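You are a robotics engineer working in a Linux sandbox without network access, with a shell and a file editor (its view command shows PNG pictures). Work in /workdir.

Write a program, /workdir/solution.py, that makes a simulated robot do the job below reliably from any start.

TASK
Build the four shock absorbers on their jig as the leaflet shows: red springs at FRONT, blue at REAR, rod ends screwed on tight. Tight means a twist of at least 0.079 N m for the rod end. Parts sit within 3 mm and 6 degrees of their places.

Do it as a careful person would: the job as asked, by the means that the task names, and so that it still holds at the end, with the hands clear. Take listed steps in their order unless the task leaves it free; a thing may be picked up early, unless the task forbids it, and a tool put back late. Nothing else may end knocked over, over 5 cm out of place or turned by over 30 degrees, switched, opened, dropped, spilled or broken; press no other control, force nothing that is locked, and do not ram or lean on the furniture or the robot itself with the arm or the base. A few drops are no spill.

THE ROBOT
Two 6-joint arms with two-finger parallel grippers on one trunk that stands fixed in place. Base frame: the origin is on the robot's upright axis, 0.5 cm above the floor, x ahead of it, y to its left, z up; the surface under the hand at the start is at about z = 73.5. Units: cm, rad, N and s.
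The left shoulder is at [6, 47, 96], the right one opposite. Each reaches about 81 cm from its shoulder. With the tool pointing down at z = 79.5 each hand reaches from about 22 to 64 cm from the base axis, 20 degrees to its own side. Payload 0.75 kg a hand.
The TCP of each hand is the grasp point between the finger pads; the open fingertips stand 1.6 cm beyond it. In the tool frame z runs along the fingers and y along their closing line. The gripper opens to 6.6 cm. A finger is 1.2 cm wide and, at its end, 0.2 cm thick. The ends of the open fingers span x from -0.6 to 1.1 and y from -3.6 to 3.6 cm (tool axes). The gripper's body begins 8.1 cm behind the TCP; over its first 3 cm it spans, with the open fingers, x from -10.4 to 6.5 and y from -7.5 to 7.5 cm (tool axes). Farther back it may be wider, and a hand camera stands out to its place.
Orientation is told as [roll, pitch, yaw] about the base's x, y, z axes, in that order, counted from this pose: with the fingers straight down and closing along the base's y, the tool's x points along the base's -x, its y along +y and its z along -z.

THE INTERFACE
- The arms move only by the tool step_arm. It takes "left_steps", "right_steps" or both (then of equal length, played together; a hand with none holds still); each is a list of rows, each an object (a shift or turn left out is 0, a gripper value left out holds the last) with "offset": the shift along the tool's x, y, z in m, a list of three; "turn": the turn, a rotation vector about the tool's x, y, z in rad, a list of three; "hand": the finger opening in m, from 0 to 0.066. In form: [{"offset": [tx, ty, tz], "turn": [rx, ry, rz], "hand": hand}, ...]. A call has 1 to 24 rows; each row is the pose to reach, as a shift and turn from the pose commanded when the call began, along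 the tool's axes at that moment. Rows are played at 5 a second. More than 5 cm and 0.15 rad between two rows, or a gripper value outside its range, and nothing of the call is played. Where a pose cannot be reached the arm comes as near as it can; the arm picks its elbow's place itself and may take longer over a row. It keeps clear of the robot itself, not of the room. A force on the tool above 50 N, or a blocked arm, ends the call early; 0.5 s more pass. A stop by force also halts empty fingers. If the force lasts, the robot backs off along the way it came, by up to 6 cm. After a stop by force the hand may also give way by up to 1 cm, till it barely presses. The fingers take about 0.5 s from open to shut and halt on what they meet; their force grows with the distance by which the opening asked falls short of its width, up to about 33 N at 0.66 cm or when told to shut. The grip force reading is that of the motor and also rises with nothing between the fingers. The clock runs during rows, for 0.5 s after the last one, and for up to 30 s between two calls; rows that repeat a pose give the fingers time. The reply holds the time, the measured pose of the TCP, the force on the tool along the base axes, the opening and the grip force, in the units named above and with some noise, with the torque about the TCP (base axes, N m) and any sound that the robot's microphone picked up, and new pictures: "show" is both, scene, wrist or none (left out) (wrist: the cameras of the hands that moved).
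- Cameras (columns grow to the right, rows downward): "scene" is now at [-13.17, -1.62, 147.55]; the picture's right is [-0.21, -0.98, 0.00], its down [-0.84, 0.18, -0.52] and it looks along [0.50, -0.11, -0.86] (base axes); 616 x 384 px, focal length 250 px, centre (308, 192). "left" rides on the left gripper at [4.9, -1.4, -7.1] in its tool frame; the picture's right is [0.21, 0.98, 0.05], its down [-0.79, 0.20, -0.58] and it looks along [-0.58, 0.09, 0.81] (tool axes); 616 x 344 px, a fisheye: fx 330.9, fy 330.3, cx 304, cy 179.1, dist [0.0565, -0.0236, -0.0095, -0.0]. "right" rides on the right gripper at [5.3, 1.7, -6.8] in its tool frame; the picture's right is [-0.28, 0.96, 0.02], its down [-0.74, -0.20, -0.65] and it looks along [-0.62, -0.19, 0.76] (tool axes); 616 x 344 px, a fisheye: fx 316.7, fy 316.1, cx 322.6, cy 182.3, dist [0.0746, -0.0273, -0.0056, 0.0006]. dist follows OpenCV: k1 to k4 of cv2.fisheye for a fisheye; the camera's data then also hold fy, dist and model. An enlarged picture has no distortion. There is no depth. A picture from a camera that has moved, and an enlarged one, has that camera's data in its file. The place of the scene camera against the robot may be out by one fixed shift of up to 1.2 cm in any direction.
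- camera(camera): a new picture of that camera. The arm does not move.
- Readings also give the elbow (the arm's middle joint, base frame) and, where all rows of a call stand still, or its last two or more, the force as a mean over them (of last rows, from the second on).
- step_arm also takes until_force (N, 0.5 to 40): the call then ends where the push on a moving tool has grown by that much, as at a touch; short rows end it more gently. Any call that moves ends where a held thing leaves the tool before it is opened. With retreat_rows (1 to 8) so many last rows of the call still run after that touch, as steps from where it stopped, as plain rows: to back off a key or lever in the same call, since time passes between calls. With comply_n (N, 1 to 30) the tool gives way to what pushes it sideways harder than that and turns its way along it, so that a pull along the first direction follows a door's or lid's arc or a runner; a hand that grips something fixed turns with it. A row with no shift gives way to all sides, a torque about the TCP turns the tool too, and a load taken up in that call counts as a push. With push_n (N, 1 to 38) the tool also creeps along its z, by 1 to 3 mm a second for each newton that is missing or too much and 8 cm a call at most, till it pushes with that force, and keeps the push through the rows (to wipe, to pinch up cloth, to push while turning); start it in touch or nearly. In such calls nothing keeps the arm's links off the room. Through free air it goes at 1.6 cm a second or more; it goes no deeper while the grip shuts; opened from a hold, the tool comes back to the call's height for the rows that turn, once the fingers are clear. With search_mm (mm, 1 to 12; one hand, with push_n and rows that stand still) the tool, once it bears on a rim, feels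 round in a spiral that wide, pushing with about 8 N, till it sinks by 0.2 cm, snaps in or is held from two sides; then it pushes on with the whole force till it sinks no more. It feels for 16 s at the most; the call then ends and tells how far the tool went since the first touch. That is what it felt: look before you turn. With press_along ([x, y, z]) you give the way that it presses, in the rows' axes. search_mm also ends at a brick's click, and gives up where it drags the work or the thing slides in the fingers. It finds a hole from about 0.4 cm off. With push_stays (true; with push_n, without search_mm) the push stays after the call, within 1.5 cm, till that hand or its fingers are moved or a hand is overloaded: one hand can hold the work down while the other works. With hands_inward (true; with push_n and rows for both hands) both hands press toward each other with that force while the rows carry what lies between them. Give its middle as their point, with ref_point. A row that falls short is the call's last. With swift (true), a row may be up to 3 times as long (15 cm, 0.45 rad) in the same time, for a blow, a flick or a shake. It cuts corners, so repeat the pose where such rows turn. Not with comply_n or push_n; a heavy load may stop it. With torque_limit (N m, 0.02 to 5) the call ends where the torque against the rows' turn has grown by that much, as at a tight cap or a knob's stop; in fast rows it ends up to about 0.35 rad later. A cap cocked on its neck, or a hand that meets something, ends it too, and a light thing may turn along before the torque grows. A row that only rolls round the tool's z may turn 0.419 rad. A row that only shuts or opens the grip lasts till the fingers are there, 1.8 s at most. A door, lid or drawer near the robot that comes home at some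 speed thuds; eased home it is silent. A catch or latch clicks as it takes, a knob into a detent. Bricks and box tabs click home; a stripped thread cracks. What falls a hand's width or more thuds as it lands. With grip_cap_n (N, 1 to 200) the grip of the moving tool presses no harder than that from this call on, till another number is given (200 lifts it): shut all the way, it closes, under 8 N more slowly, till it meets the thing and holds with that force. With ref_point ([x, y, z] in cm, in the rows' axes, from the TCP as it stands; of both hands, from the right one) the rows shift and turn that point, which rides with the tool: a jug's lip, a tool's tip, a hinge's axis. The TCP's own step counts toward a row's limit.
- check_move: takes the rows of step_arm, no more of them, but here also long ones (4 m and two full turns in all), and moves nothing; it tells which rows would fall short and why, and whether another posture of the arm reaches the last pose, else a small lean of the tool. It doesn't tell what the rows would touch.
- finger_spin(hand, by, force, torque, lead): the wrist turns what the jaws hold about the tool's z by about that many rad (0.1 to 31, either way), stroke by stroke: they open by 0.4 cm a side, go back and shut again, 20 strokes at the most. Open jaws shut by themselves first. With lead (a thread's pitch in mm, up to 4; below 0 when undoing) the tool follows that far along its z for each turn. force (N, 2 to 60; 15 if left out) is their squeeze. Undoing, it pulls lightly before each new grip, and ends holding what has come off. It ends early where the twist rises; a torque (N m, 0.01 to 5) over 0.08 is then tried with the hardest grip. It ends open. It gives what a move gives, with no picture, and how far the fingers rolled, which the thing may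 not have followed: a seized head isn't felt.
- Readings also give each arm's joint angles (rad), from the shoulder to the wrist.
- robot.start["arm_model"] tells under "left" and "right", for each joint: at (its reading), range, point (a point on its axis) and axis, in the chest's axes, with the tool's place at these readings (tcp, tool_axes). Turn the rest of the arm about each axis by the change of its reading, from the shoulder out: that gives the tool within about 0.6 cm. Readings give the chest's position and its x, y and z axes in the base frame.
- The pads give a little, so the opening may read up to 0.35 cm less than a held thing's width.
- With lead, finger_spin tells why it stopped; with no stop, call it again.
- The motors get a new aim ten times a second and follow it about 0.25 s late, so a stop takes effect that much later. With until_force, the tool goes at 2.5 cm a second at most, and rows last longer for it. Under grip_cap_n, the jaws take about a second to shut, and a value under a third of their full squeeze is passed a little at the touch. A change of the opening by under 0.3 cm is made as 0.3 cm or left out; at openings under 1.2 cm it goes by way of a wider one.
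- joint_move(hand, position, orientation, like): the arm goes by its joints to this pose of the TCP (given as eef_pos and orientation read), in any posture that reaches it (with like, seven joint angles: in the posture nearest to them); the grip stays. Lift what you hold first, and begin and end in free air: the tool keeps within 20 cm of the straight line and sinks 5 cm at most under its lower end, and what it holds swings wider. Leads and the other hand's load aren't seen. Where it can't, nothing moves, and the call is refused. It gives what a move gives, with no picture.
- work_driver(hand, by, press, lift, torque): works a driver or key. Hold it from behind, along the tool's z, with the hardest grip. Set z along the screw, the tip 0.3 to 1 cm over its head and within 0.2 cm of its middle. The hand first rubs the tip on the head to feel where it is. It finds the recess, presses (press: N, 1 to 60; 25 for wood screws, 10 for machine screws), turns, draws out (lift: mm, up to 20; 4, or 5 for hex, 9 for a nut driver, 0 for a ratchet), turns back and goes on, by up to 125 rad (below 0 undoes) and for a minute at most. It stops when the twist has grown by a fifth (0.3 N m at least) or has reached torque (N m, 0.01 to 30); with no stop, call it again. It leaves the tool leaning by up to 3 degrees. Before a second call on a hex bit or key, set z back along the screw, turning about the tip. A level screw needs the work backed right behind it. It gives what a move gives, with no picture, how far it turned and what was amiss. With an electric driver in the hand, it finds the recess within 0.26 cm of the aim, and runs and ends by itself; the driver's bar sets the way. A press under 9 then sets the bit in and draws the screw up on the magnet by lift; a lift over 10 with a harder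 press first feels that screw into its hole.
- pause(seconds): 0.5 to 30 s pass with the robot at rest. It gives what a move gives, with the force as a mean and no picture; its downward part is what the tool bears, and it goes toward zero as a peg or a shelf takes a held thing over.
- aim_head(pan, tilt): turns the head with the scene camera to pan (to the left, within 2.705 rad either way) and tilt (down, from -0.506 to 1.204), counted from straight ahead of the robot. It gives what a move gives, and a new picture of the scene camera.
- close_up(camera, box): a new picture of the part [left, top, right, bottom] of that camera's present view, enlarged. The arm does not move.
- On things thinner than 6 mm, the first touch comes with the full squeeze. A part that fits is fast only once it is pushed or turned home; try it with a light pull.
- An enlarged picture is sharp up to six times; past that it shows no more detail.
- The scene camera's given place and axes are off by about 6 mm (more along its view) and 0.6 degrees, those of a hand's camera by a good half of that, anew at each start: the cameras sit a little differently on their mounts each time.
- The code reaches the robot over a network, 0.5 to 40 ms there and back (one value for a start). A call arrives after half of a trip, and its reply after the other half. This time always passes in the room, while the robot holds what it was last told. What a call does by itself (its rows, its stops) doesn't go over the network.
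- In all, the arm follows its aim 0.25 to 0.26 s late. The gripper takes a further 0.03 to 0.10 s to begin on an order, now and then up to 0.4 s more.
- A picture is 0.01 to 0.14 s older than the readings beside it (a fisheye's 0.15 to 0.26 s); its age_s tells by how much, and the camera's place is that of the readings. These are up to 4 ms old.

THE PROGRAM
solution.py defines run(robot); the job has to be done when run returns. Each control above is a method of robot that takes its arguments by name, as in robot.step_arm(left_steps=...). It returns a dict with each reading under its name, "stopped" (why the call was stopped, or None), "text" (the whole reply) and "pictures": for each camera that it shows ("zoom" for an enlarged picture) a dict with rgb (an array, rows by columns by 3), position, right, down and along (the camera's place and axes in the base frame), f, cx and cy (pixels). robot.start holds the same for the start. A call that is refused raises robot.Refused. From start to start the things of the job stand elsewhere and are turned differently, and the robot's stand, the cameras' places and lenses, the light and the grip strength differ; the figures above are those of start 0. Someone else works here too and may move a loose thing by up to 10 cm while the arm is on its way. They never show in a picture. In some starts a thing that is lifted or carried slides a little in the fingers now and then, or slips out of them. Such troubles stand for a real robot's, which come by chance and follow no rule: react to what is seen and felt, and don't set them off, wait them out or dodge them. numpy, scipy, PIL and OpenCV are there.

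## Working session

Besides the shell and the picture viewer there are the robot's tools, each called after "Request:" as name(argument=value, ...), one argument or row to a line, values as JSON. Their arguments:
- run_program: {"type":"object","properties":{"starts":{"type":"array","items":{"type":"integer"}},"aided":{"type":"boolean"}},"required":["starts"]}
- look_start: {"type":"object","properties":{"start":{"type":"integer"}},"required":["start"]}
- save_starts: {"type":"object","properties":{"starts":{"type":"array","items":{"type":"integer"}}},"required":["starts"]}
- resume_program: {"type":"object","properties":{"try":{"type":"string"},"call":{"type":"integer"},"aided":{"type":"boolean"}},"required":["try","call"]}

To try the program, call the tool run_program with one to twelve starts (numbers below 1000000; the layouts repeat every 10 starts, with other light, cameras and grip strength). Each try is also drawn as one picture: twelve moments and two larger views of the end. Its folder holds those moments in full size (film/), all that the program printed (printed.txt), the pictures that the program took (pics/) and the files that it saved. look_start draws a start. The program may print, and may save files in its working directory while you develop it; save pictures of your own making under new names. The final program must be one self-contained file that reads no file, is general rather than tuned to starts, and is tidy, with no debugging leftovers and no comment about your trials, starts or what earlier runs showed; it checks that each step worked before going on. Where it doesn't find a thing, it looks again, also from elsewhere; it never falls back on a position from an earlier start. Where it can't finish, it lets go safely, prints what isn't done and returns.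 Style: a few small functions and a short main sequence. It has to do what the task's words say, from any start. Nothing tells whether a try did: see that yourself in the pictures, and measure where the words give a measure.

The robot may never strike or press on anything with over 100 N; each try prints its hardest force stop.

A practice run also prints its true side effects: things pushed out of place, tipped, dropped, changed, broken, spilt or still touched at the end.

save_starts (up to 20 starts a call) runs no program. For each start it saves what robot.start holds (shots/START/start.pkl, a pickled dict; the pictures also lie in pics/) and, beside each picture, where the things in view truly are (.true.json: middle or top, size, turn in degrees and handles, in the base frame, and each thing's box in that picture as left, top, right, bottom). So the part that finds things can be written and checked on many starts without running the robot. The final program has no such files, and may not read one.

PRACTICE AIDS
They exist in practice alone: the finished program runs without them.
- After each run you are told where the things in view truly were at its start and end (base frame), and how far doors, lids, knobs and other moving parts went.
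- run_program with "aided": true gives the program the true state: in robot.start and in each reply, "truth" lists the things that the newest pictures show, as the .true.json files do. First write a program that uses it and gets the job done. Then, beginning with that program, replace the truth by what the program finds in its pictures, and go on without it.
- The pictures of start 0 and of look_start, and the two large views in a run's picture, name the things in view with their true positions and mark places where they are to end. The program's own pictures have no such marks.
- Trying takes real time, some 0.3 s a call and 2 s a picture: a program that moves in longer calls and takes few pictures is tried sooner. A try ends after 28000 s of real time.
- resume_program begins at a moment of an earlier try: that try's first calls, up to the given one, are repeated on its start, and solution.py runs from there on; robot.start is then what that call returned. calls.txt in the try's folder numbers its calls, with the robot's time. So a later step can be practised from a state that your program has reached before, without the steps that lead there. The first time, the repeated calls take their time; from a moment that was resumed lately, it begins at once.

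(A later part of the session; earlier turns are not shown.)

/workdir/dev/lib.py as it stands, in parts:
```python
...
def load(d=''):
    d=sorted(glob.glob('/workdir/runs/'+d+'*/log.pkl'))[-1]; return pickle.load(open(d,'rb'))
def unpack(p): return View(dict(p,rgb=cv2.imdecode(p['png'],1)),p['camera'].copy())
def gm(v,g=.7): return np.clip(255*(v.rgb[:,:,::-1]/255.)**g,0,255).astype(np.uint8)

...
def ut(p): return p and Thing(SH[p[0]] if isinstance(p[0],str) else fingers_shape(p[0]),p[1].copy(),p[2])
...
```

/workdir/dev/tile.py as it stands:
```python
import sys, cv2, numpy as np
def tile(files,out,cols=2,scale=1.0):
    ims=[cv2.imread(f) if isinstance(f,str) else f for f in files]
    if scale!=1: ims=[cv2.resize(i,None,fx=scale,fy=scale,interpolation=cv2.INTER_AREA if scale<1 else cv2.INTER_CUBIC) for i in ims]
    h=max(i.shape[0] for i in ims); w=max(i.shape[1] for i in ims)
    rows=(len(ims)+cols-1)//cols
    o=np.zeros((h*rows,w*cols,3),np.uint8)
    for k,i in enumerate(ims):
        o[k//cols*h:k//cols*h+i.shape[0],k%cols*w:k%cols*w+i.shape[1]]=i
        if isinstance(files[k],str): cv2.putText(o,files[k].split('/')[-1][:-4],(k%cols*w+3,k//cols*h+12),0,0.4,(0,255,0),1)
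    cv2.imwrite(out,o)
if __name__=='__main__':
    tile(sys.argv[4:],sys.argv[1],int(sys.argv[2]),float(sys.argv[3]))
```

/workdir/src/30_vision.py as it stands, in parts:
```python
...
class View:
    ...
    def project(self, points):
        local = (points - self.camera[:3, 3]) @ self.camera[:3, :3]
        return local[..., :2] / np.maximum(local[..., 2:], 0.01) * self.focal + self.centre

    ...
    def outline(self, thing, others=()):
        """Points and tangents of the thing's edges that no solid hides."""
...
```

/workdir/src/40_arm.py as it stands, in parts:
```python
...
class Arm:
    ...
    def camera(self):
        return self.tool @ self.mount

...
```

Request:
run_program(
  starts=[0,3,5,9],
)

```text
start 0: the program ran to its end; ended at 95 s after 94 calls; force stops 0; side effects: sk damper0 is still touched; picture: runs/022_start0/film.png
truly, at the start (base frame, cm): damper middle [47.3, 25.5, 79.4], turned 67.0 degrees; preload collar middle [50.8, -29.9, 73.9], turned -118.0 degrees; red coil spring middle [66.0, 10.4, 76.3], turned -104.0 degrees; yellow spring cup middle [36.0, 5.9, 74.1], turned 35.0 degrees; damper middle [53.2, 23.4, 79.4], turned 37.0 degrees; preload collar middle [47.2, -23.9, 73.9], turned -77.0 degrees; red coil spring middle [65.3, 3.4, 76.3], turned -83.0 degrees; yellow spring cup middle [63.4, -8.1, 74.1], turned 149.0 degrees; damper middle [45.1, 19.6, 79.4], turned -139.0 degrees; preload collar middle [65.8, -20.1, 73.9], turned 155.0 degrees; blue coil spring middle [67.6, 25.9, 76.3], turned -9.0 degrees; yellow spring cup middle [27.6, -3.5, 74.1], turned 3.0 degrees; damper middle [51.0, 17.5, 79.4], turned -157.0 degrees; preload collar middle [39.6, -43.6, 73.9], turned -175.0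 degrees; blue coil spring middle [60.1, -3.8, 76.3], turned -87.0 degrees; yellow spring cup middle [55.1, -9.8, 74.1], turned -50.0 degrees
truly, at the end (base frame, cm): damper middle [34.3, -1.7, 91.9], turned 89.0 degrees; preload collar middle [50.8, -29.9, 73.9], turned -118.0 degrees; red coil spring middle [66.0, 10.4, 76.3], turned -104.0 degrees; yellow spring cup middle [36.0, 5.9, 74.1], turned 35.0 degrees; damper middle [53.2, 23.4, 79.4], turned 37.0 degrees; preload collar middle [47.2, -23.9, 73.9], turned -77.0 degrees; red coil spring middle [65.3, 3.4, 76.3], turned -83.0 degrees; yellow spring cup middle [63.4, -8.1, 74.1], turned 149.0 degrees; damper middle [45.1, 19.6, 79.4], turned -139.0 degrees; preload collar middle [65.8, -20.1, 73.9], turned 155.0 degrees; blue coil spring middle [67.6, 25.9, 76.3], turned -9.0 degrees; yellow spring cup middle [27.6, -3.5, 74.1], turned 3.0 degrees; damper middle [51.0, 17.5, 79.4], turned -157.0 degrees; blue coil spring middle [60.1, -3.8, 76.3], turned -87.0 degrees; yellow spring cup middle [55.1, -9.8, 74.1], turned -50.0 degrees; rod end middle [36.8, -3.3, 74.0], turned 120.0 degrees
jig [47.85 -4.17 74.29] 0.98 [6, 6] 0.45
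strip [ 31.99 -29.68  73.72] [0.55 0.48 0.47 0.49 0.35 0.33 0.33 0.34]
[0, 0, 0, 0, 0, 0]
-- calibrated call 73 t 60
fetch damper [3.33] [7.56  inf 0.03 0.03]
take left damper [75. 52.] 6.1 [46.95 25.01 79.23] off [ 0.03 -0.16 -0.29] miss [ 0.04 -0.03  0.03] 1.81 82
  plan left 3 inf 1.03
  hand over 2.41
refused left [-0.87  0.6   1.49 -1.08  0.6   1.51] [-0.73  0.93  1.52  1.21 -1.2  -1.44] it found no way there; nothing moved
refused left [-0.87  0.6   1.49 -1.08  0.6   1.51] [-0.8   0.77  1.5   0.07 -0.3   0.03] it found no way there; nothing moved
refused left [-0.87  0.6   1.49 -1.08  0.6   1.51] [-0.83  0.68  1.5  -0.51  0.15  0.77] it found no way there; nothing moved
1025, in go
    self.travel(arm, goal)
    ~~~~~~~~~~~^^^^^^^^^^^
  File "solution.py", line 1011, in travel
    arm.jump(posture)
    ~~~~~~~~^^^^^^^^^
  File "solution.py", line 526, in jump
    self.move_joints(q)
    ~~~~~~~~~~~~~~~~^^^
  File "solution.py", line 541, in move_joints
    self.move_joints(leg, halvings - 1)
    ~~~~~~~~~~~~~~~~^^^^^^^^^^^^^^^^^^^
  File "solution.py", line 541, in move_joints
    self.move_joints(leg, halvings - 1)
    ~~~~~~~~~~~~~~~~^^^^^^^^^^^^^^^^^^^
  File "solution.py", line 539, in move_joints
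    raise Setback(f"the {self.side} arm was refused: {refusal}") from None
<run_path>.Setback: the left arm was refused: it found no way there; nothing moved

real time 92 cpu 22 sim 90

start 3: the program ran to its end; ended at 261 s after 263 calls; force stops 0; side effects: sk damper0 is still touched; picture: runs/022_start3/film.png
truly, at the start (base frame, cm): damper middle [35.1, 21.8, 79.7], turned 126.0 degrees; preload collar middle [36.0, -1.6, 74.5], turned -165.0 degrees; red coil spring middle [63.6, 25.4, 76.8], turned -84.0 degrees; yellow spring cup middle [42.9, -22.1, 74.6], turned 166.0 degrees; damper middle [41.1, 22.1, 79.7], turned -24.0 degrees; preload collar middle [59.7, -14.4, 74.5], turned -46.0 degrees; red coil spring middle [53.3, 10.3, 76.8], turned -111.0 degrees; yellow spring cup middle [43.5, -46.3, 74.6], turned -37.0 degrees; damper middle [35.5, 15.8, 79.7], turned 122.0 degrees; preload collar middle [31.1, -10.7, 74.5], turned -107.0 degrees; blue coil spring middle [61.9, 5.0, 76.8], turned 48.0 degrees; yellow spring cup middle [63.7, -23.1, 74.6], turned 131.0 degrees; damper middle [41.5, 16.1, 79.7], turned 158.0 degrees; preload collar middle [65.4, -11.2, 74.5], turned 126.0 degrees; blue coil spring middle [53.3, 19.6, 76.8], turned -92.0 degrees; yellow spring cup middle [40.4, -9.1, 74.6], turned -82.0 degrees
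truly, at the end (base frame, cm): damper middle [47.1, -12.5, 80.8], turned -87.0 degrees; preload collar middle [36.0, -1.6, 74.5], turned -165.0 degrees; red coil spring middle [63.6, 25.4, 76.8], turned -84.0 degrees; yellow spring cup middle [42.9, -22.1, 74.6], turned 166.0 degrees; damper middle [41.1, 22.1, 79.7], turned -24.0 degrees; preload collar middle [59.7, -14.4, 74.5], turned -46.0 degrees; red coil spring middle [53.3, 10.3, 76.8], turned -111.0 degrees; damper middle [35.5, 15.8, 79.7], turned 122.0 degrees; preload collar middle [31.1, -10.7, 74.5], turned -107.0 degrees; blue coil spring middle [61.9, 5.0, 76.8], turned 48.0 degrees; yellow spring cup middle [63.7, -23.1, 74.6], turned 131.0 degrees; damper middle [41.5, 16.1, 79.7], turned 158.0 degrees; preload collar middle [65.4, -11.2, 74.5], turned 126.0 degrees; blue coil spring middle [53.3, 19.6, 76.8], turned -92.0 degrees; yellow spring cup middle [40.4, -9.1, 74.6], turned -82.0 degrees; rod end middle [54.1, -21.4, 74.6], turned 147.0 degrees
r [-0.06  0.03  0.11] 0.61 [ 0. -0.]  => [-0.23 -0.02  0.16] tilt 0.6 210
    l [-0.04  0.3   0.4 ] 0.0 [0. 0.]    r [0.18 0.05 0.22] 0.6 [0. 0.]  => [-0.    0.01  0.27] tilt 0.2 213
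    l [-0.05  0.11 -0.  ] 0.0 [ 1. -1.]    r [ 0.09 -0.09 -0.14] 0.61 [ 1. -1.]  => [ 0.07 -0.09 -0.14] tilt 1.3 216
  peck [ 0.12 -0.29 -0.12]
    l [-0.44  0.21  0.27] 0.0 [1. 0.]    r [0.08 0.23 0.23] 0.59 [1. 0.]  => [-0.06  0.2   0.28] tilt 0.2 221
    l [-0.33 -0.84  0.06] 0.0 [ 1. -1.]    r [0.04 0.03 0.35] 0.62 [0. 0.]  => [0.09 0.03 0.34] tilt 0.1 225
    l [ 0.88 -1.03  0.12] 0.0 [ 2. -0.]    r [ 0.22 -0.07 -0.18] 0.58 [ 1. -0.]  => [ 0.14 -0.09 -0.15] tilt 0.7 228
  peck [ 0.18 -0.26 -0.16]
    l [-0.37  0.39  0.16] 0.0 [ 2. -1.]    r [-0.14  0.29 -0.03] 0.59 [1. 0.]  => [-0.21  0.27 -0.01] tilt 0.2 233
    l [-0.38 -0.22  0.37] 0.0 [ 2. -1.]    r [-0.13 -0.06  0.25] 0.6 [1. 0.]  => [-0.2  -0.08  0.27] tilt 0.4 238
    l [-0.16 -0.27  0.36] 0.0 [ 2. -1.]    r [-0.07 -0.04  0.27] 0.63 [1. 0.]  => [-0.01 -0.03  0.26] tilt 0.1 241
    l [ 0.79 -1.1   0.13] 0.0 [ 2. -0.]    r [ 0.26 -0.13 -0.13] 0.59 [1. 1.]  => [ 0.2  -0.15 -0.11] tilt 0.3 244
  peck [ 0.21 -0.23 -0.12]
    l [0.4  0.11 0.89] 0.0 [ 1. -0.]    r [ 0.06 -0.    0.36] 0.61 [1. 1.]  => [ 0.02 -0.01  0.37] tilt 0.4 248
    l [ 0.56 -0.99  0.15] 0.0 [ 2. -1.]    r [ 0.25 -0.19 -0.06] 0.58 [ 1. -0.]  => [ 0.21 -0.21 -0.05] tilt 0.3 251
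  peck [ 0.24 -0.33 -0.06]
    l [-0.05  0.1   0.26] 0.0 [ 2. -0.]    r [0.05 0.29 0.04] 0.62 [ 1. -0.]  => [0.01 0.28 0.05] tilt 0.5 256
    l [0.47 0.01 0.9 ] 0.0 [ 1. -0.]    r [-0.02  0.    0.37] 0.61 [1. 0.]  => [0.05 0.02 0.35] tilt 0.1 260
    l [ 0.7  -1.05  0.12] 0.0 [ 1. -0.]    r [ 0.17 -0.04 -0.2 ] 0.62 [ 1. -0.]  => [ 0.12 -0.06 -0.18] tilt 0.6 263
  peck [ 0.15 -0.22 -0.2 ]
Traceback (most recent call last):
  File "solution.py", line 1560, in run
    try: main(SPY)
         ~~~~^^^^^
  File "solution.py", line 1570, in main
    arm,plan=get_ready(b,shape,k); mark(b,'ready '+shape.name); fit(b,arm,k,*plan); mark(b,shape.name)
                                                                ~~~^^^^^^^^^^^^^^^
  File "solution.py", line 1443, in fit
    mouth = bring(bench, arm, socket, seat)
  File "solution.py", line 1425, in bring
    return steer_in(bench, arm, socket, seat[:3, :3])
  File "solution.py", line 1407, in steer_in
    raise Setback(f"the {arm.load.shape.name} does not go in")
<run_path>.Setback: the damper does not go in

real time 247 cpu 38 sim 261

start 5: the program ran to its end; ended at 335 s after 316 calls; force stops 0; side effects: sk end2 is still touched; picture: runs/022_start5/film.png
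truly, at the start (base frame, cm): damper middle [37.8, 18.1, 79.3], turned -91.0 degrees; preload collar middle [61.2, -32.0, 73.8], turned -27.0 degrees; red coil spring middle [52.8, 29.6, 76.3], turned -86.0 degrees; yellow spring cup middle [28.6, -37.2, 74.0], turned -180.0 degrees; damper middle [43.8, 20.0, 79.3], turned 12.0 degrees; preload collar middle [59.2, -22.4, 73.8], turned 172.0 degrees; red coil spring middle [60.0, 19.4, 76.3], turned -73.0 degrees; yellow spring cup middle [56.8, -45.5, 74.0], turned 34.0 degrees; damper middle [39.7, 12.0, 79.3], turned -165.0 degrees; preload collar middle [61.7, -13.2, 73.8], turned -34.0 degrees; blue coil spring middle [63.1, -4.6, 76.3], turned -110.0 degrees; yellow spring cup middle [33.2, -23.6, 74.0], turned 32.0 degrees; damper middle [45.8, 14.0, 79.3], turned -60.0 degrees; preload collar middle [25.7, -31.5, 73.8], turned 140.0 degrees; blue coil spring middle [51.5, 18.4, 76.3], turned -102.0 degrees; yellow spring cup middle [60.2, -36.7, 74.0], turned -134.0 degrees
truly, at the end (base frame, cm): damper middle [37.8, 18.1, 79.3], turned -91.0 degrees; preload collar middle [61.2, -32.0, 73.8], turned -27.0 degrees; red coil spring middle [52.8, 29.6, 76.3], turned -86.0 degrees; yellow spring cup middle [28.6, -37.2, 74.0], turned -180.0 degrees; damper middle [49.5, -16.4, 79.5], turned -92.0 degrees; preload collar middle [59.2, -22.4, 73.8], turned 172.0 degrees; red coil spring middle [60.0, 19.4, 76.3], turned -73.0 degrees; yellow spring cup middle [49.5, -16.4, 83.4], turned -42.0 degrees; damper middle [39.7, 12.0, 79.3], turned -165.0 degrees; preload collar middle [61.7, -13.2, 73.8], turned -34.0 degrees; blue coil spring middle [63.1, -4.6, 76.3], turned -110.0 degrees; yellow spring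 cup middle [33.2, -23.6, 74.0], turned 32.0 degrees; damper middle [45.8, 14.0, 79.3], turned -60.0 degrees; preload collar middle [49.5, -16.3, 76.9], turned 0.0 degrees; blue coil spring middle [49.6, -16.4, 80.3], turned 134.0 degrees; yellow spring cup middle [60.2, -36.7, 74.0], turned -134.0 degrees
ar call 195 t 197
fetch blue spring [3.06  inf] [ inf  inf 0.03 0.03]
take left blue spring [60. 26.] 3.4 [51.76 19.32 76.11] off [ 0.14 -0.01 -0.43] miss [-0.05  0.04 -0.07] 2.46 205
  plan left 3 inf 1.03
put down left [34.    0.   73.63] [ 0.08 -0.26 -0.15] 216
fetch blue spring [3.06 0.06] [ inf  inf 0.03 0.03]
take right blue spring [315.  26.] 3.4 [33.96 -0.19 76.28] off [-0.12  0.06 -0.26] miss [ 0.04  0.09 -0.06] 2.51 231
  plan right 3 0.0 1.03
-- ready blue spring call 233 t 246
    r [0.76 0.44 1.82] 0.0 [-0. -0.]    l [ 0.7  -0.22  1.87] 0.0 [-1.  5.]  => [0.02 0.   1.52] tilt 0.3 243
    r [-0.22 -0.01  0.87] 0.0 [-0. -0.]    l [0.85 0.16 1.5 ] 0.0 [-0. -0.]  => [ 0.11 -0.04  1.1 ] tilt 0.3 247
    r [-0.01  0.03  0.1 ] 0.34 [-0.  0.]    l [0.82 0.08 0.81] 0.0 [ 0. -0.]  => [-0.05  0.02  0.19] tilt 0.1 252
    r [ 0.08  0.04 -0.82] 0.63 [ 0. -0.]    l [ 0.67  0.05 -0.04] 0.0 [1. 0.]  => [-0.02  0.03 -0.7 ] tilt 0.0 255
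  peck [ 0.02  0.03 -0.66]
  down 0 [0.03 0.1  0.12]
seat blue spring 3 [0.09 0.05 0.  ] 0.64 259
-- blue spring call 259 t 272
fetch cup [3.06 0.06] [ inf 0.03]
take right cup [270.  26.] 0.55 [ 58.25 -44.32  74.14] off [ 0.28 -0.06 -0.06] miss [ 0.01 -0.01  0.07] 2.67 268
  plan right 3 0.0 1.03
-- ready cup call 270 t 287
    r [-0.4  -0.16  1.24] 0.68 [0. 1.]    l [-0.06 -0.4   1.25] 0.62 [1. 1.]  => [-0.13 -0.14  1.27] tilt 0.8 278
    r [-0.   -0.04  0.31] 0.71 [-0. -0.]    l [ 0.05 -0.15  0.26] 0.66 [-0.  0.]  => [ 0.03 -0.04  0.28] tilt 0.1 281
    r [ 0.04 -0.02 -0.82] 0.62 [-0. -0.]    l [ 0.04 -0.13 -0.82] 0.63 [0. 0.]  => [ 0.01 -0.02 -0.8 ] tilt 0.1 284
  peck [ 0.04 -0.04 -0.82]
  down 0 [0.13 0.14 0.3 ]
seat cup 3 [-0.01 -0.06  0.01] 0.83 288
-- cup call 288 t 303
fetch rod end [3.06 0.06] [ inf  inf 0.03  inf]
take right rod end [ 0. 26.] 1.85 [ 43.89 -35.71  75.76] off [0.41 0.09 0.09] miss [ 0.07  0.04 -0.01] 0.57 296
  plan right 3 0.02 1.03
-- ready rod end call 298 t 317
    r [-0.17  0.09  1.12] 0.5 [1. 1.]    l [-0.16  0.29  0.86] 0.68 [1. 7.]  => [-0.09  0.27  0.86] tilt 7.2 306
    r [-0.15 -0.22  0.6 ] 0.57 [-1. -3.]    l [-0.23  0.21  0.05] 0.69 [-1. -1.]  => [-0.01  0.14  0.04] tilt 0.9 310
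    r [-0.13 -0.33  0.85] 0.56 [-1. -2.]    l [ 0.06 -0.12  0.68] 0.68 [1. 2.]  => [-0.02 -0.1   0.7 ] tilt 1.7 313
    r [-0.13 -0.34 -0.15] 0.57 [-1. -3.]    l [-0.33  0.12 -0.31] 0.64 [-4. -0.]  => [ 0.02  0.01 -0.36] tilt 1.2 316
  peck [ 0.14 -0.04 -0.26]
-- brought call 316 t 335
real time 296 cpu 43 sim 335

start 9: the program ran to its end; ended at 95 s after 105 calls; force stops 0; side effects: sk damper2 is still touched; picture: runs/022_start9/film.png
truly, at the start (base frame, cm): damper middle [42.5, 29.2, 79.2], turned -36.0 degrees; preload collar middle [34.5, -35.6, 73.6], turned -155.0 degrees; red coil spring middle [71.9, 17.6, 76.1], turned 79.0 degrees; yellow spring cup middle [39.5, 1.7, 73.8], turned 130.0 degrees; damper middle [48.3, 26.7, 79.2], turned -113.0 degrees; preload collar middle [37.5, -4.7, 73.6], turned -65.0 degrees; red coil spring middle [56.3, 18.0, 76.1], turned -113.0 degrees; yellow spring cup middle [56.8, -42.1, 73.8], turned 103.0 degrees; damper middle [39.9, 23.3, 79.2], turned -6.0 degrees; preload collar middle [60.1, -33.8, 73.6], turned 158.0 degrees; blue coil spring middle [56.8, 6.8, 76.1], turned -19.0 degrees; yellow spring cup middle [57.1, -14.7, 73.8], turned -171.0 degrees; damper middle [45.8, 20.8, 79.2], turned -5.0 degrees; preload collar middle [37.6, -14.1, 73.6], turned -85.0 degrees; blue coil spring middle [62.7, 43.0, 76.1], turned -112.0 degrees; yellow spring cup middle [62.0, -21.5, 73.8], turned 153.0 degrees
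truly, at the end (base frame, cm): damper middle [42.5, 29.2, 79.2], turned -36.0 degrees; preload collar middle [34.5, -35.6, 73.6], turned -155.0 degrees; red coil spring middle [71.9, 17.6, 76.1], turned 79.0 degrees; yellow spring cup middle [39.5, 1.7, 73.8], turned 130.0 degrees; damper middle [48.4, 26.7, 79.2], turned -113.0 degrees; preload collar middle [37.5, -4.7, 73.6], turned -65.0 degrees; red coil spring middle [56.3, 18.0, 76.1], turned -113.0 degrees; yellow spring cup middle [56.8, -42.1, 73.8], turned 103.0 degrees; damper middle [34.8, -1.2, 90.9], turned -55.0 degrees; preload collar middle [60.1, -33.8, 73.6], turned 158.0 degrees; blue coil spring middle [56.8, 6.8, 76.1], turned -19.0 degrees; yellow spring cup middle [57.1, -14.7, 73.8], turned -171.0 degrees; damper middle [45.9, 20.8, 79.2], turned -5.0 degrees; preload collar middle [37.6, -14.1, 73.6], turned -85.0 degrees; blue coil spring middle [62.7, 43.0, 76.1], turned -112.0 degrees; yellow spring cup middle [62.0, -21.5, 73.8], turned 153.0 degrees
jig [49.47 -0.86 74.04] 1.001 [6, 6] 0.5
strip [ 42.71 -33.46  73.46] [0.56 0.57 0.47 0.45 0.44 0.31 0.3  0.4 ]
[0, 0, 0, 0, 0, 0]
-- calibrated call 81 t 58
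fetch damper [3.33] [4.57  inf 0.03 0.03]
take left damper [135.  52.] 6.1 [39.58 22.69 79.17] off [ 0.18  0.01 -0.22] miss [0.09 0.01 0.07] 1.83 89
refused left [-0.55 -0.01  2.27  0.36 -0.07 -0.19] [-0.88  0.6   1.51 -1.18  0.58  1.58] it found no way there; nothing moved
refused left [-0.55 -0.01  2.27  0.36 -0.07 -0.19] [-0.71  0.3   1.89 -0.41  0.26  0.7 ] it found no way there; nothing moved
  plan left 3 inf 1.03
  hand over 0.57
refused left [-0.87  0.6   1.51 -1.17  0.58  1.58] [-0.75  0.94  1.51  1.2  -1.19 -1.44] it found no way there; nothing moved
refused left [-0.87  0.6   1.51 -1.17  0.58  1.58] [-0.81  0.77  1.51  0.01 -0.31  0.07] it found no way there; nothing moved
refused left [-0.87  0.6   1.51 -1.17  0.58  1.58] [-0.84  0.69  1.51 -0.58  0.13  0.83] it found no way there; nothing moved
1025, in go
    self.travel(arm, goal)
    ~~~~~~~~~~~^^^^^^^^^^^
  File "solution.py", line 1011, in travel
    arm.jump(posture)
    ~~~~~~~~^^^^^^^^^
  File "solution.py", line 526, in jump
    self.move_joints(q)
    ~~~~~~~~~~~~~~~~^^^
  File "solution.py", line 541, in move_joints
    self.move_joints(leg, halvings - 1)
    ~~~~~~~~~~~~~~~~^^^^^^^^^^^^^^^^^^^
  File "solution.py", line 541, in move_joints
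    self.move_joints(leg, halvings - 1)
    ~~~~~~~~~~~~~~~~^^^^^^^^^^^^^^^^^^^
  File "solution.py", line 539, in move_joints
    raise Setback(f"the {self.side} arm was refused: {refusal}") from None
<run_path>.Setback: the left arm was refused: it found no way there; nothing moved

real time 95 cpu 23 sim 89
```

```bash
cd /workdir/dev && head -30 ../runs/022_start3/printed.txt | cut -c1-170; head -34 ../runs/022_start5/printed.txt | cut -c1-170; cat > v.py <<'EOF'
# v.py run call0 call1 [name]
from lib import *
R,C=load(sys.argv[1]); calls=eval(sys.argv[2]); rs=[r for r in R if r['call'] in calls and 'view' in r]
ims=[]; size=int(sys.argv[3]) if len(sys.argv)>3 else 400
for c in sorted({r['call'] for r in rs}):
    g=[r for r in rs if r['call']==c]; v=unpack(g[0]['view']); k=size/v.size.max(); im=cv2.resize(gm(v),None,fx=k,fy=k,interpolation=cv2.INTER_AREA)
    for r,col in zip([r for r in g if 'found' in r],[(0,255,0),(255,0,255),(0,255,255),(255,255,0)]):
        for u in (v.project(v.outline(ut(r['found']),[ut(o) for o in r.get('others',())])[0])+.5)*k:
            if 0<=u[0]<im.shape[1] and 0<=u[1]<im.shape[0] and len(sys.argv)<5: im[int(u[1]),int(u[0])]=col
    cam=g[0].get('cam',g[0].get('side',''))
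    if cam!='scene' and v.camera[2,1]>0: im=im[::-1,::-1].copy()
    cv2.putText(im,'%d %s '%(c,cam[:1])+' '.join('%.2f'%r.get('share',0) for r in g),(3,14),0,.5,(255,0,255),1); ims.append(im)
tile(ims,'a.png',2000//size)
EOF
python3 v.py 022_start3 'list(range(85,100))+list(range(256,264))'
```

```text
jig [46.78 -2.48 74.94] 0.938 [6, 6] 0.4
strip [ 28.8  -23.25  74.4 ] [0.5  0.52 0.47 0.47 0.34 0.5  0.47 0.31]
[0, 0, 0, 0, 0, 0]
-- calibrated call 84 t 59
fetch damper [3.33] [2.48 5.33 0.03 0.03]
take left damper [75. 52.] 6.1 [34.71 21.65 79.81] off [ 0.11 -0.03 -0.14] miss [ 0.1  -0.01  0.  ] 1.71 95
  plan left 3 inf 1.03
  hand over 4.43
refused left [-0.87  0.58  1.52 -1.17  0.58  1.59] [-0.92  0.68  1.68 -0.45 -0.2   0.33] it found no way there; nothing moved
take right damper [75. 77.] 3.2 [33.65 -3.41 89.29] off [-0.04  0.15 -0.03] miss [-0.01 -0.04 -0.11] 1.73 120
  plan right 3 inf 1.03
  hand over 2.97
refused right [ 0.89  0.59  1.48  0.4   0.77 -0.61] [ 0.73  0.69  1.82 -1.06 -0.97  0.56] it found no way there; nothing moved
refused right [ 0.89  0.59  1.48  0.4   0.77 -0.61] [ 0.81  0.64  1.65 -0.33 -0.1  -0.03] it found no way there; nothing moved
take left damper [225.  69.] 6.1 [34.   -2.14 92.4 ] off [-0.06 -0.16 -0.02] miss [-0.    0.05  0.02] 1.73 142
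  plan left 3 3.17 1.03
  hand over 4.8
refused left [-0.72  0.75  1.18 -1.27  1.26  1.96] [-0.85  0.7   1.51 -0.5   0.2   0.11] it found no way there; nothing moved
refused left [-0.85  0.72  1.51 -0.51  0.2   0.12] [-0.97  0.66  1.83  0.27 -0.87 -1.74] it found no way there; nothing moved
refused left [-0.85  0.72  1.51 -0.51  0.2   0.12] [-0.91  0.69  1.67 -0.12 -0.34 -0.81] it found no way there; nothing moved
take right damper [315.  95.] 3.2 [33.05 -3.41 90.09] off [ 0.03  0.11 -0.04] miss [ 0.02 -0.03 -0.02] 1.73 167
  plan right 3 inf 1.03
  hand over 2.95
refused right [1.   0.68 1.2  0.04 1.17 0.21] [ 0.85  0.78  1.48 -0.46 -0.09  0.31] it found no way there; nothing moved
take left damper [195.  60.] 6.1 [34.09 -2.07 92.36] off [ 0.06 -0.11  0.01] miss [ 0.02 -0.04  0.06] 1.73 189
  plan left 3 2.53 1.03
-- ready damper call 192 t 202
    l [0.41 0.63 1.8 ] 0.0 [0. 0.]    r [-0.05  0.14  1.44] 0.66 [-0.  0.]  => [-0.08  0.13  1.45] tilt 0.2 205
    l [-0.18  0.43  0.37] 0.0 [ 1. -0.]    r [-0.06  0.03  0.11] 0.61 [ 0. -0.]  => [-0.23 -0.02  0.16] tilt 0.6 210
    l [-0.04  0.3   0.4 ] 0.0 [0. 0.]    r [0.18 0.05 0.22] 0.6 [0. 0.]  => [-0.    0.01  0.27] tilt 0.2 213
jig [50.58 -4.88 74.21] 0.994 [6, 6] 0.46
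strip [ 47.13 -34.11  73.63] [0.65 0.65 0.64 0.43 0.26 0.48 0.28 0.48]
[0, 0, 0, 0, 0, 0]
-- calibrated call 78 t 61
fetch damper [3.33] [ inf  inf 0.03 0.03]
take left damper [45. 52.] 6.1 [44.22 20.84 79.43] off [ 0.15 -0.05 -0.09] miss [ 0.05 -0.07 -0.  ] 1.84 86
  plan left 3 inf 1.03
  hand over 2.31
refused left [-0.87  0.6   1.5  -1.16  0.59  1.58] [-0.92  0.64  1.66 -0.45 -0.14  1.12] it found no way there; nothing moved
take right damper [270.  69.] 3.2 [35.21 -2.77 88.68] off [-0.09  0.16 -0.02] miss [-0.01 -0.01  0.03] 1.84 112
  plan right 3 1.11 1.03
-- ready damper call 115 t 116
refused right [ 0.86  0.91  0.91  0.28  1.35 -1.89] [ 0.9   0.81  1.65  1.21 -0.87 -0.57] it found no way there; nothing moved
    r [-0.15  0.17  1.66] 0.76 [-0. -0.]    l [0.02 0.09 1.59] 0.67 [0. 0.]  => [0.02 0.14 1.6 ] tilt 0.1 130
    r [-0.07  0.08  0.48] 0.64 [ 0. -0.]    l [-0.07 -0.07  0.41] 0.64 [0. 0.]  => [-0.07  0.08  0.45] tilt 0.2 135
    r [ 0.06  0.06 -0.19] 0.59 [-1.  0.]    l [ 0.07  0.05 -0.21] 0.62 [-0.  1.]  => [ 0.07  0.06 -0.2 ] tilt 0.5 138
  peck [ 0.14  0.13 -0.12]
    r [ 0.05 -0.05  0.34] 0.64 [-0. -0.]    l [ 0.06 -0.1   0.33] 0.63 [-0.  1.]  => [ 0.06 -0.05  0.35] tilt 0.1 143
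    r [ 0.07  0.06 -0.19] 0.58 [-0.  0.]    l [ 0.06  0.06 -0.21] 0.62 [0. 0.]  => [ 0.06  0.06 -0.21] tilt 0.3 146
  peck [ 0.13  0.03 -0.17]
    r [-0.06 -0.    0.37] 0.64 [-0.  0.]    l [-0.04 -0.05  0.35] 0.63 [-0.  1.]  => [-0.04 -0.01  0.37] tilt 0.2 151
    r [ 0.03  0.05 -0.83] 0.56 [-0. -0.]    l [ 0.03  0.04 -0.85] 0.62 [ 0. -0.]  => [ 0.03  0.05 -0.85] tilt 0.1 154
  peck [ 0.08  0.02 -0.8 ]
  down 0 [0.04 0.06 0.21]
seat damper 3 [ 0.02 -0.   -0.01] 0.73 158
-- damper call 158 t 157
fetch collar [3.18 0.18] [ inf 0.15]
take right collar [330.  26.] 0.45 [ 26.95 -30.9   74.03] off [ 0.21 -0.21 -0.05] miss [ 0.08  0.03 -0.02] 2.73 169
  plan right 3 0.12 1.15
-- ready collar call 171 t 174
    r [-0.06 -0.14  1.38] 0.66 [0. 0.]    l [-0.01 -0.04  1.39] 0.75 [0. 0.]  => [ 0.02 -0.13  1.39] tilt 0.4 179
    r [-0.09 -0.07  0.98] 0.7 [0. 0.]    l [-0.05  0.2   0.94] 0.72 [0. 0.]  => [ 0.01 -0.06  0.9 ] tilt 0.4 183
    r [-0.14 -0.06  0.43] 0.68 [-0. -0.]    l [-0.1   0.25  0.44] 0.66 [0. 0.]  => [-0.03 -0.05  0.39] tilt 0.3 188
    r [-0.11 -0.01 -0.74] 0.72 [-0. -0.]    l [-0.11  0.27 -1.19] 0.49 [ 0. -0.]  => [-0.04  0.   -1.15] tilt 0.1 191
```

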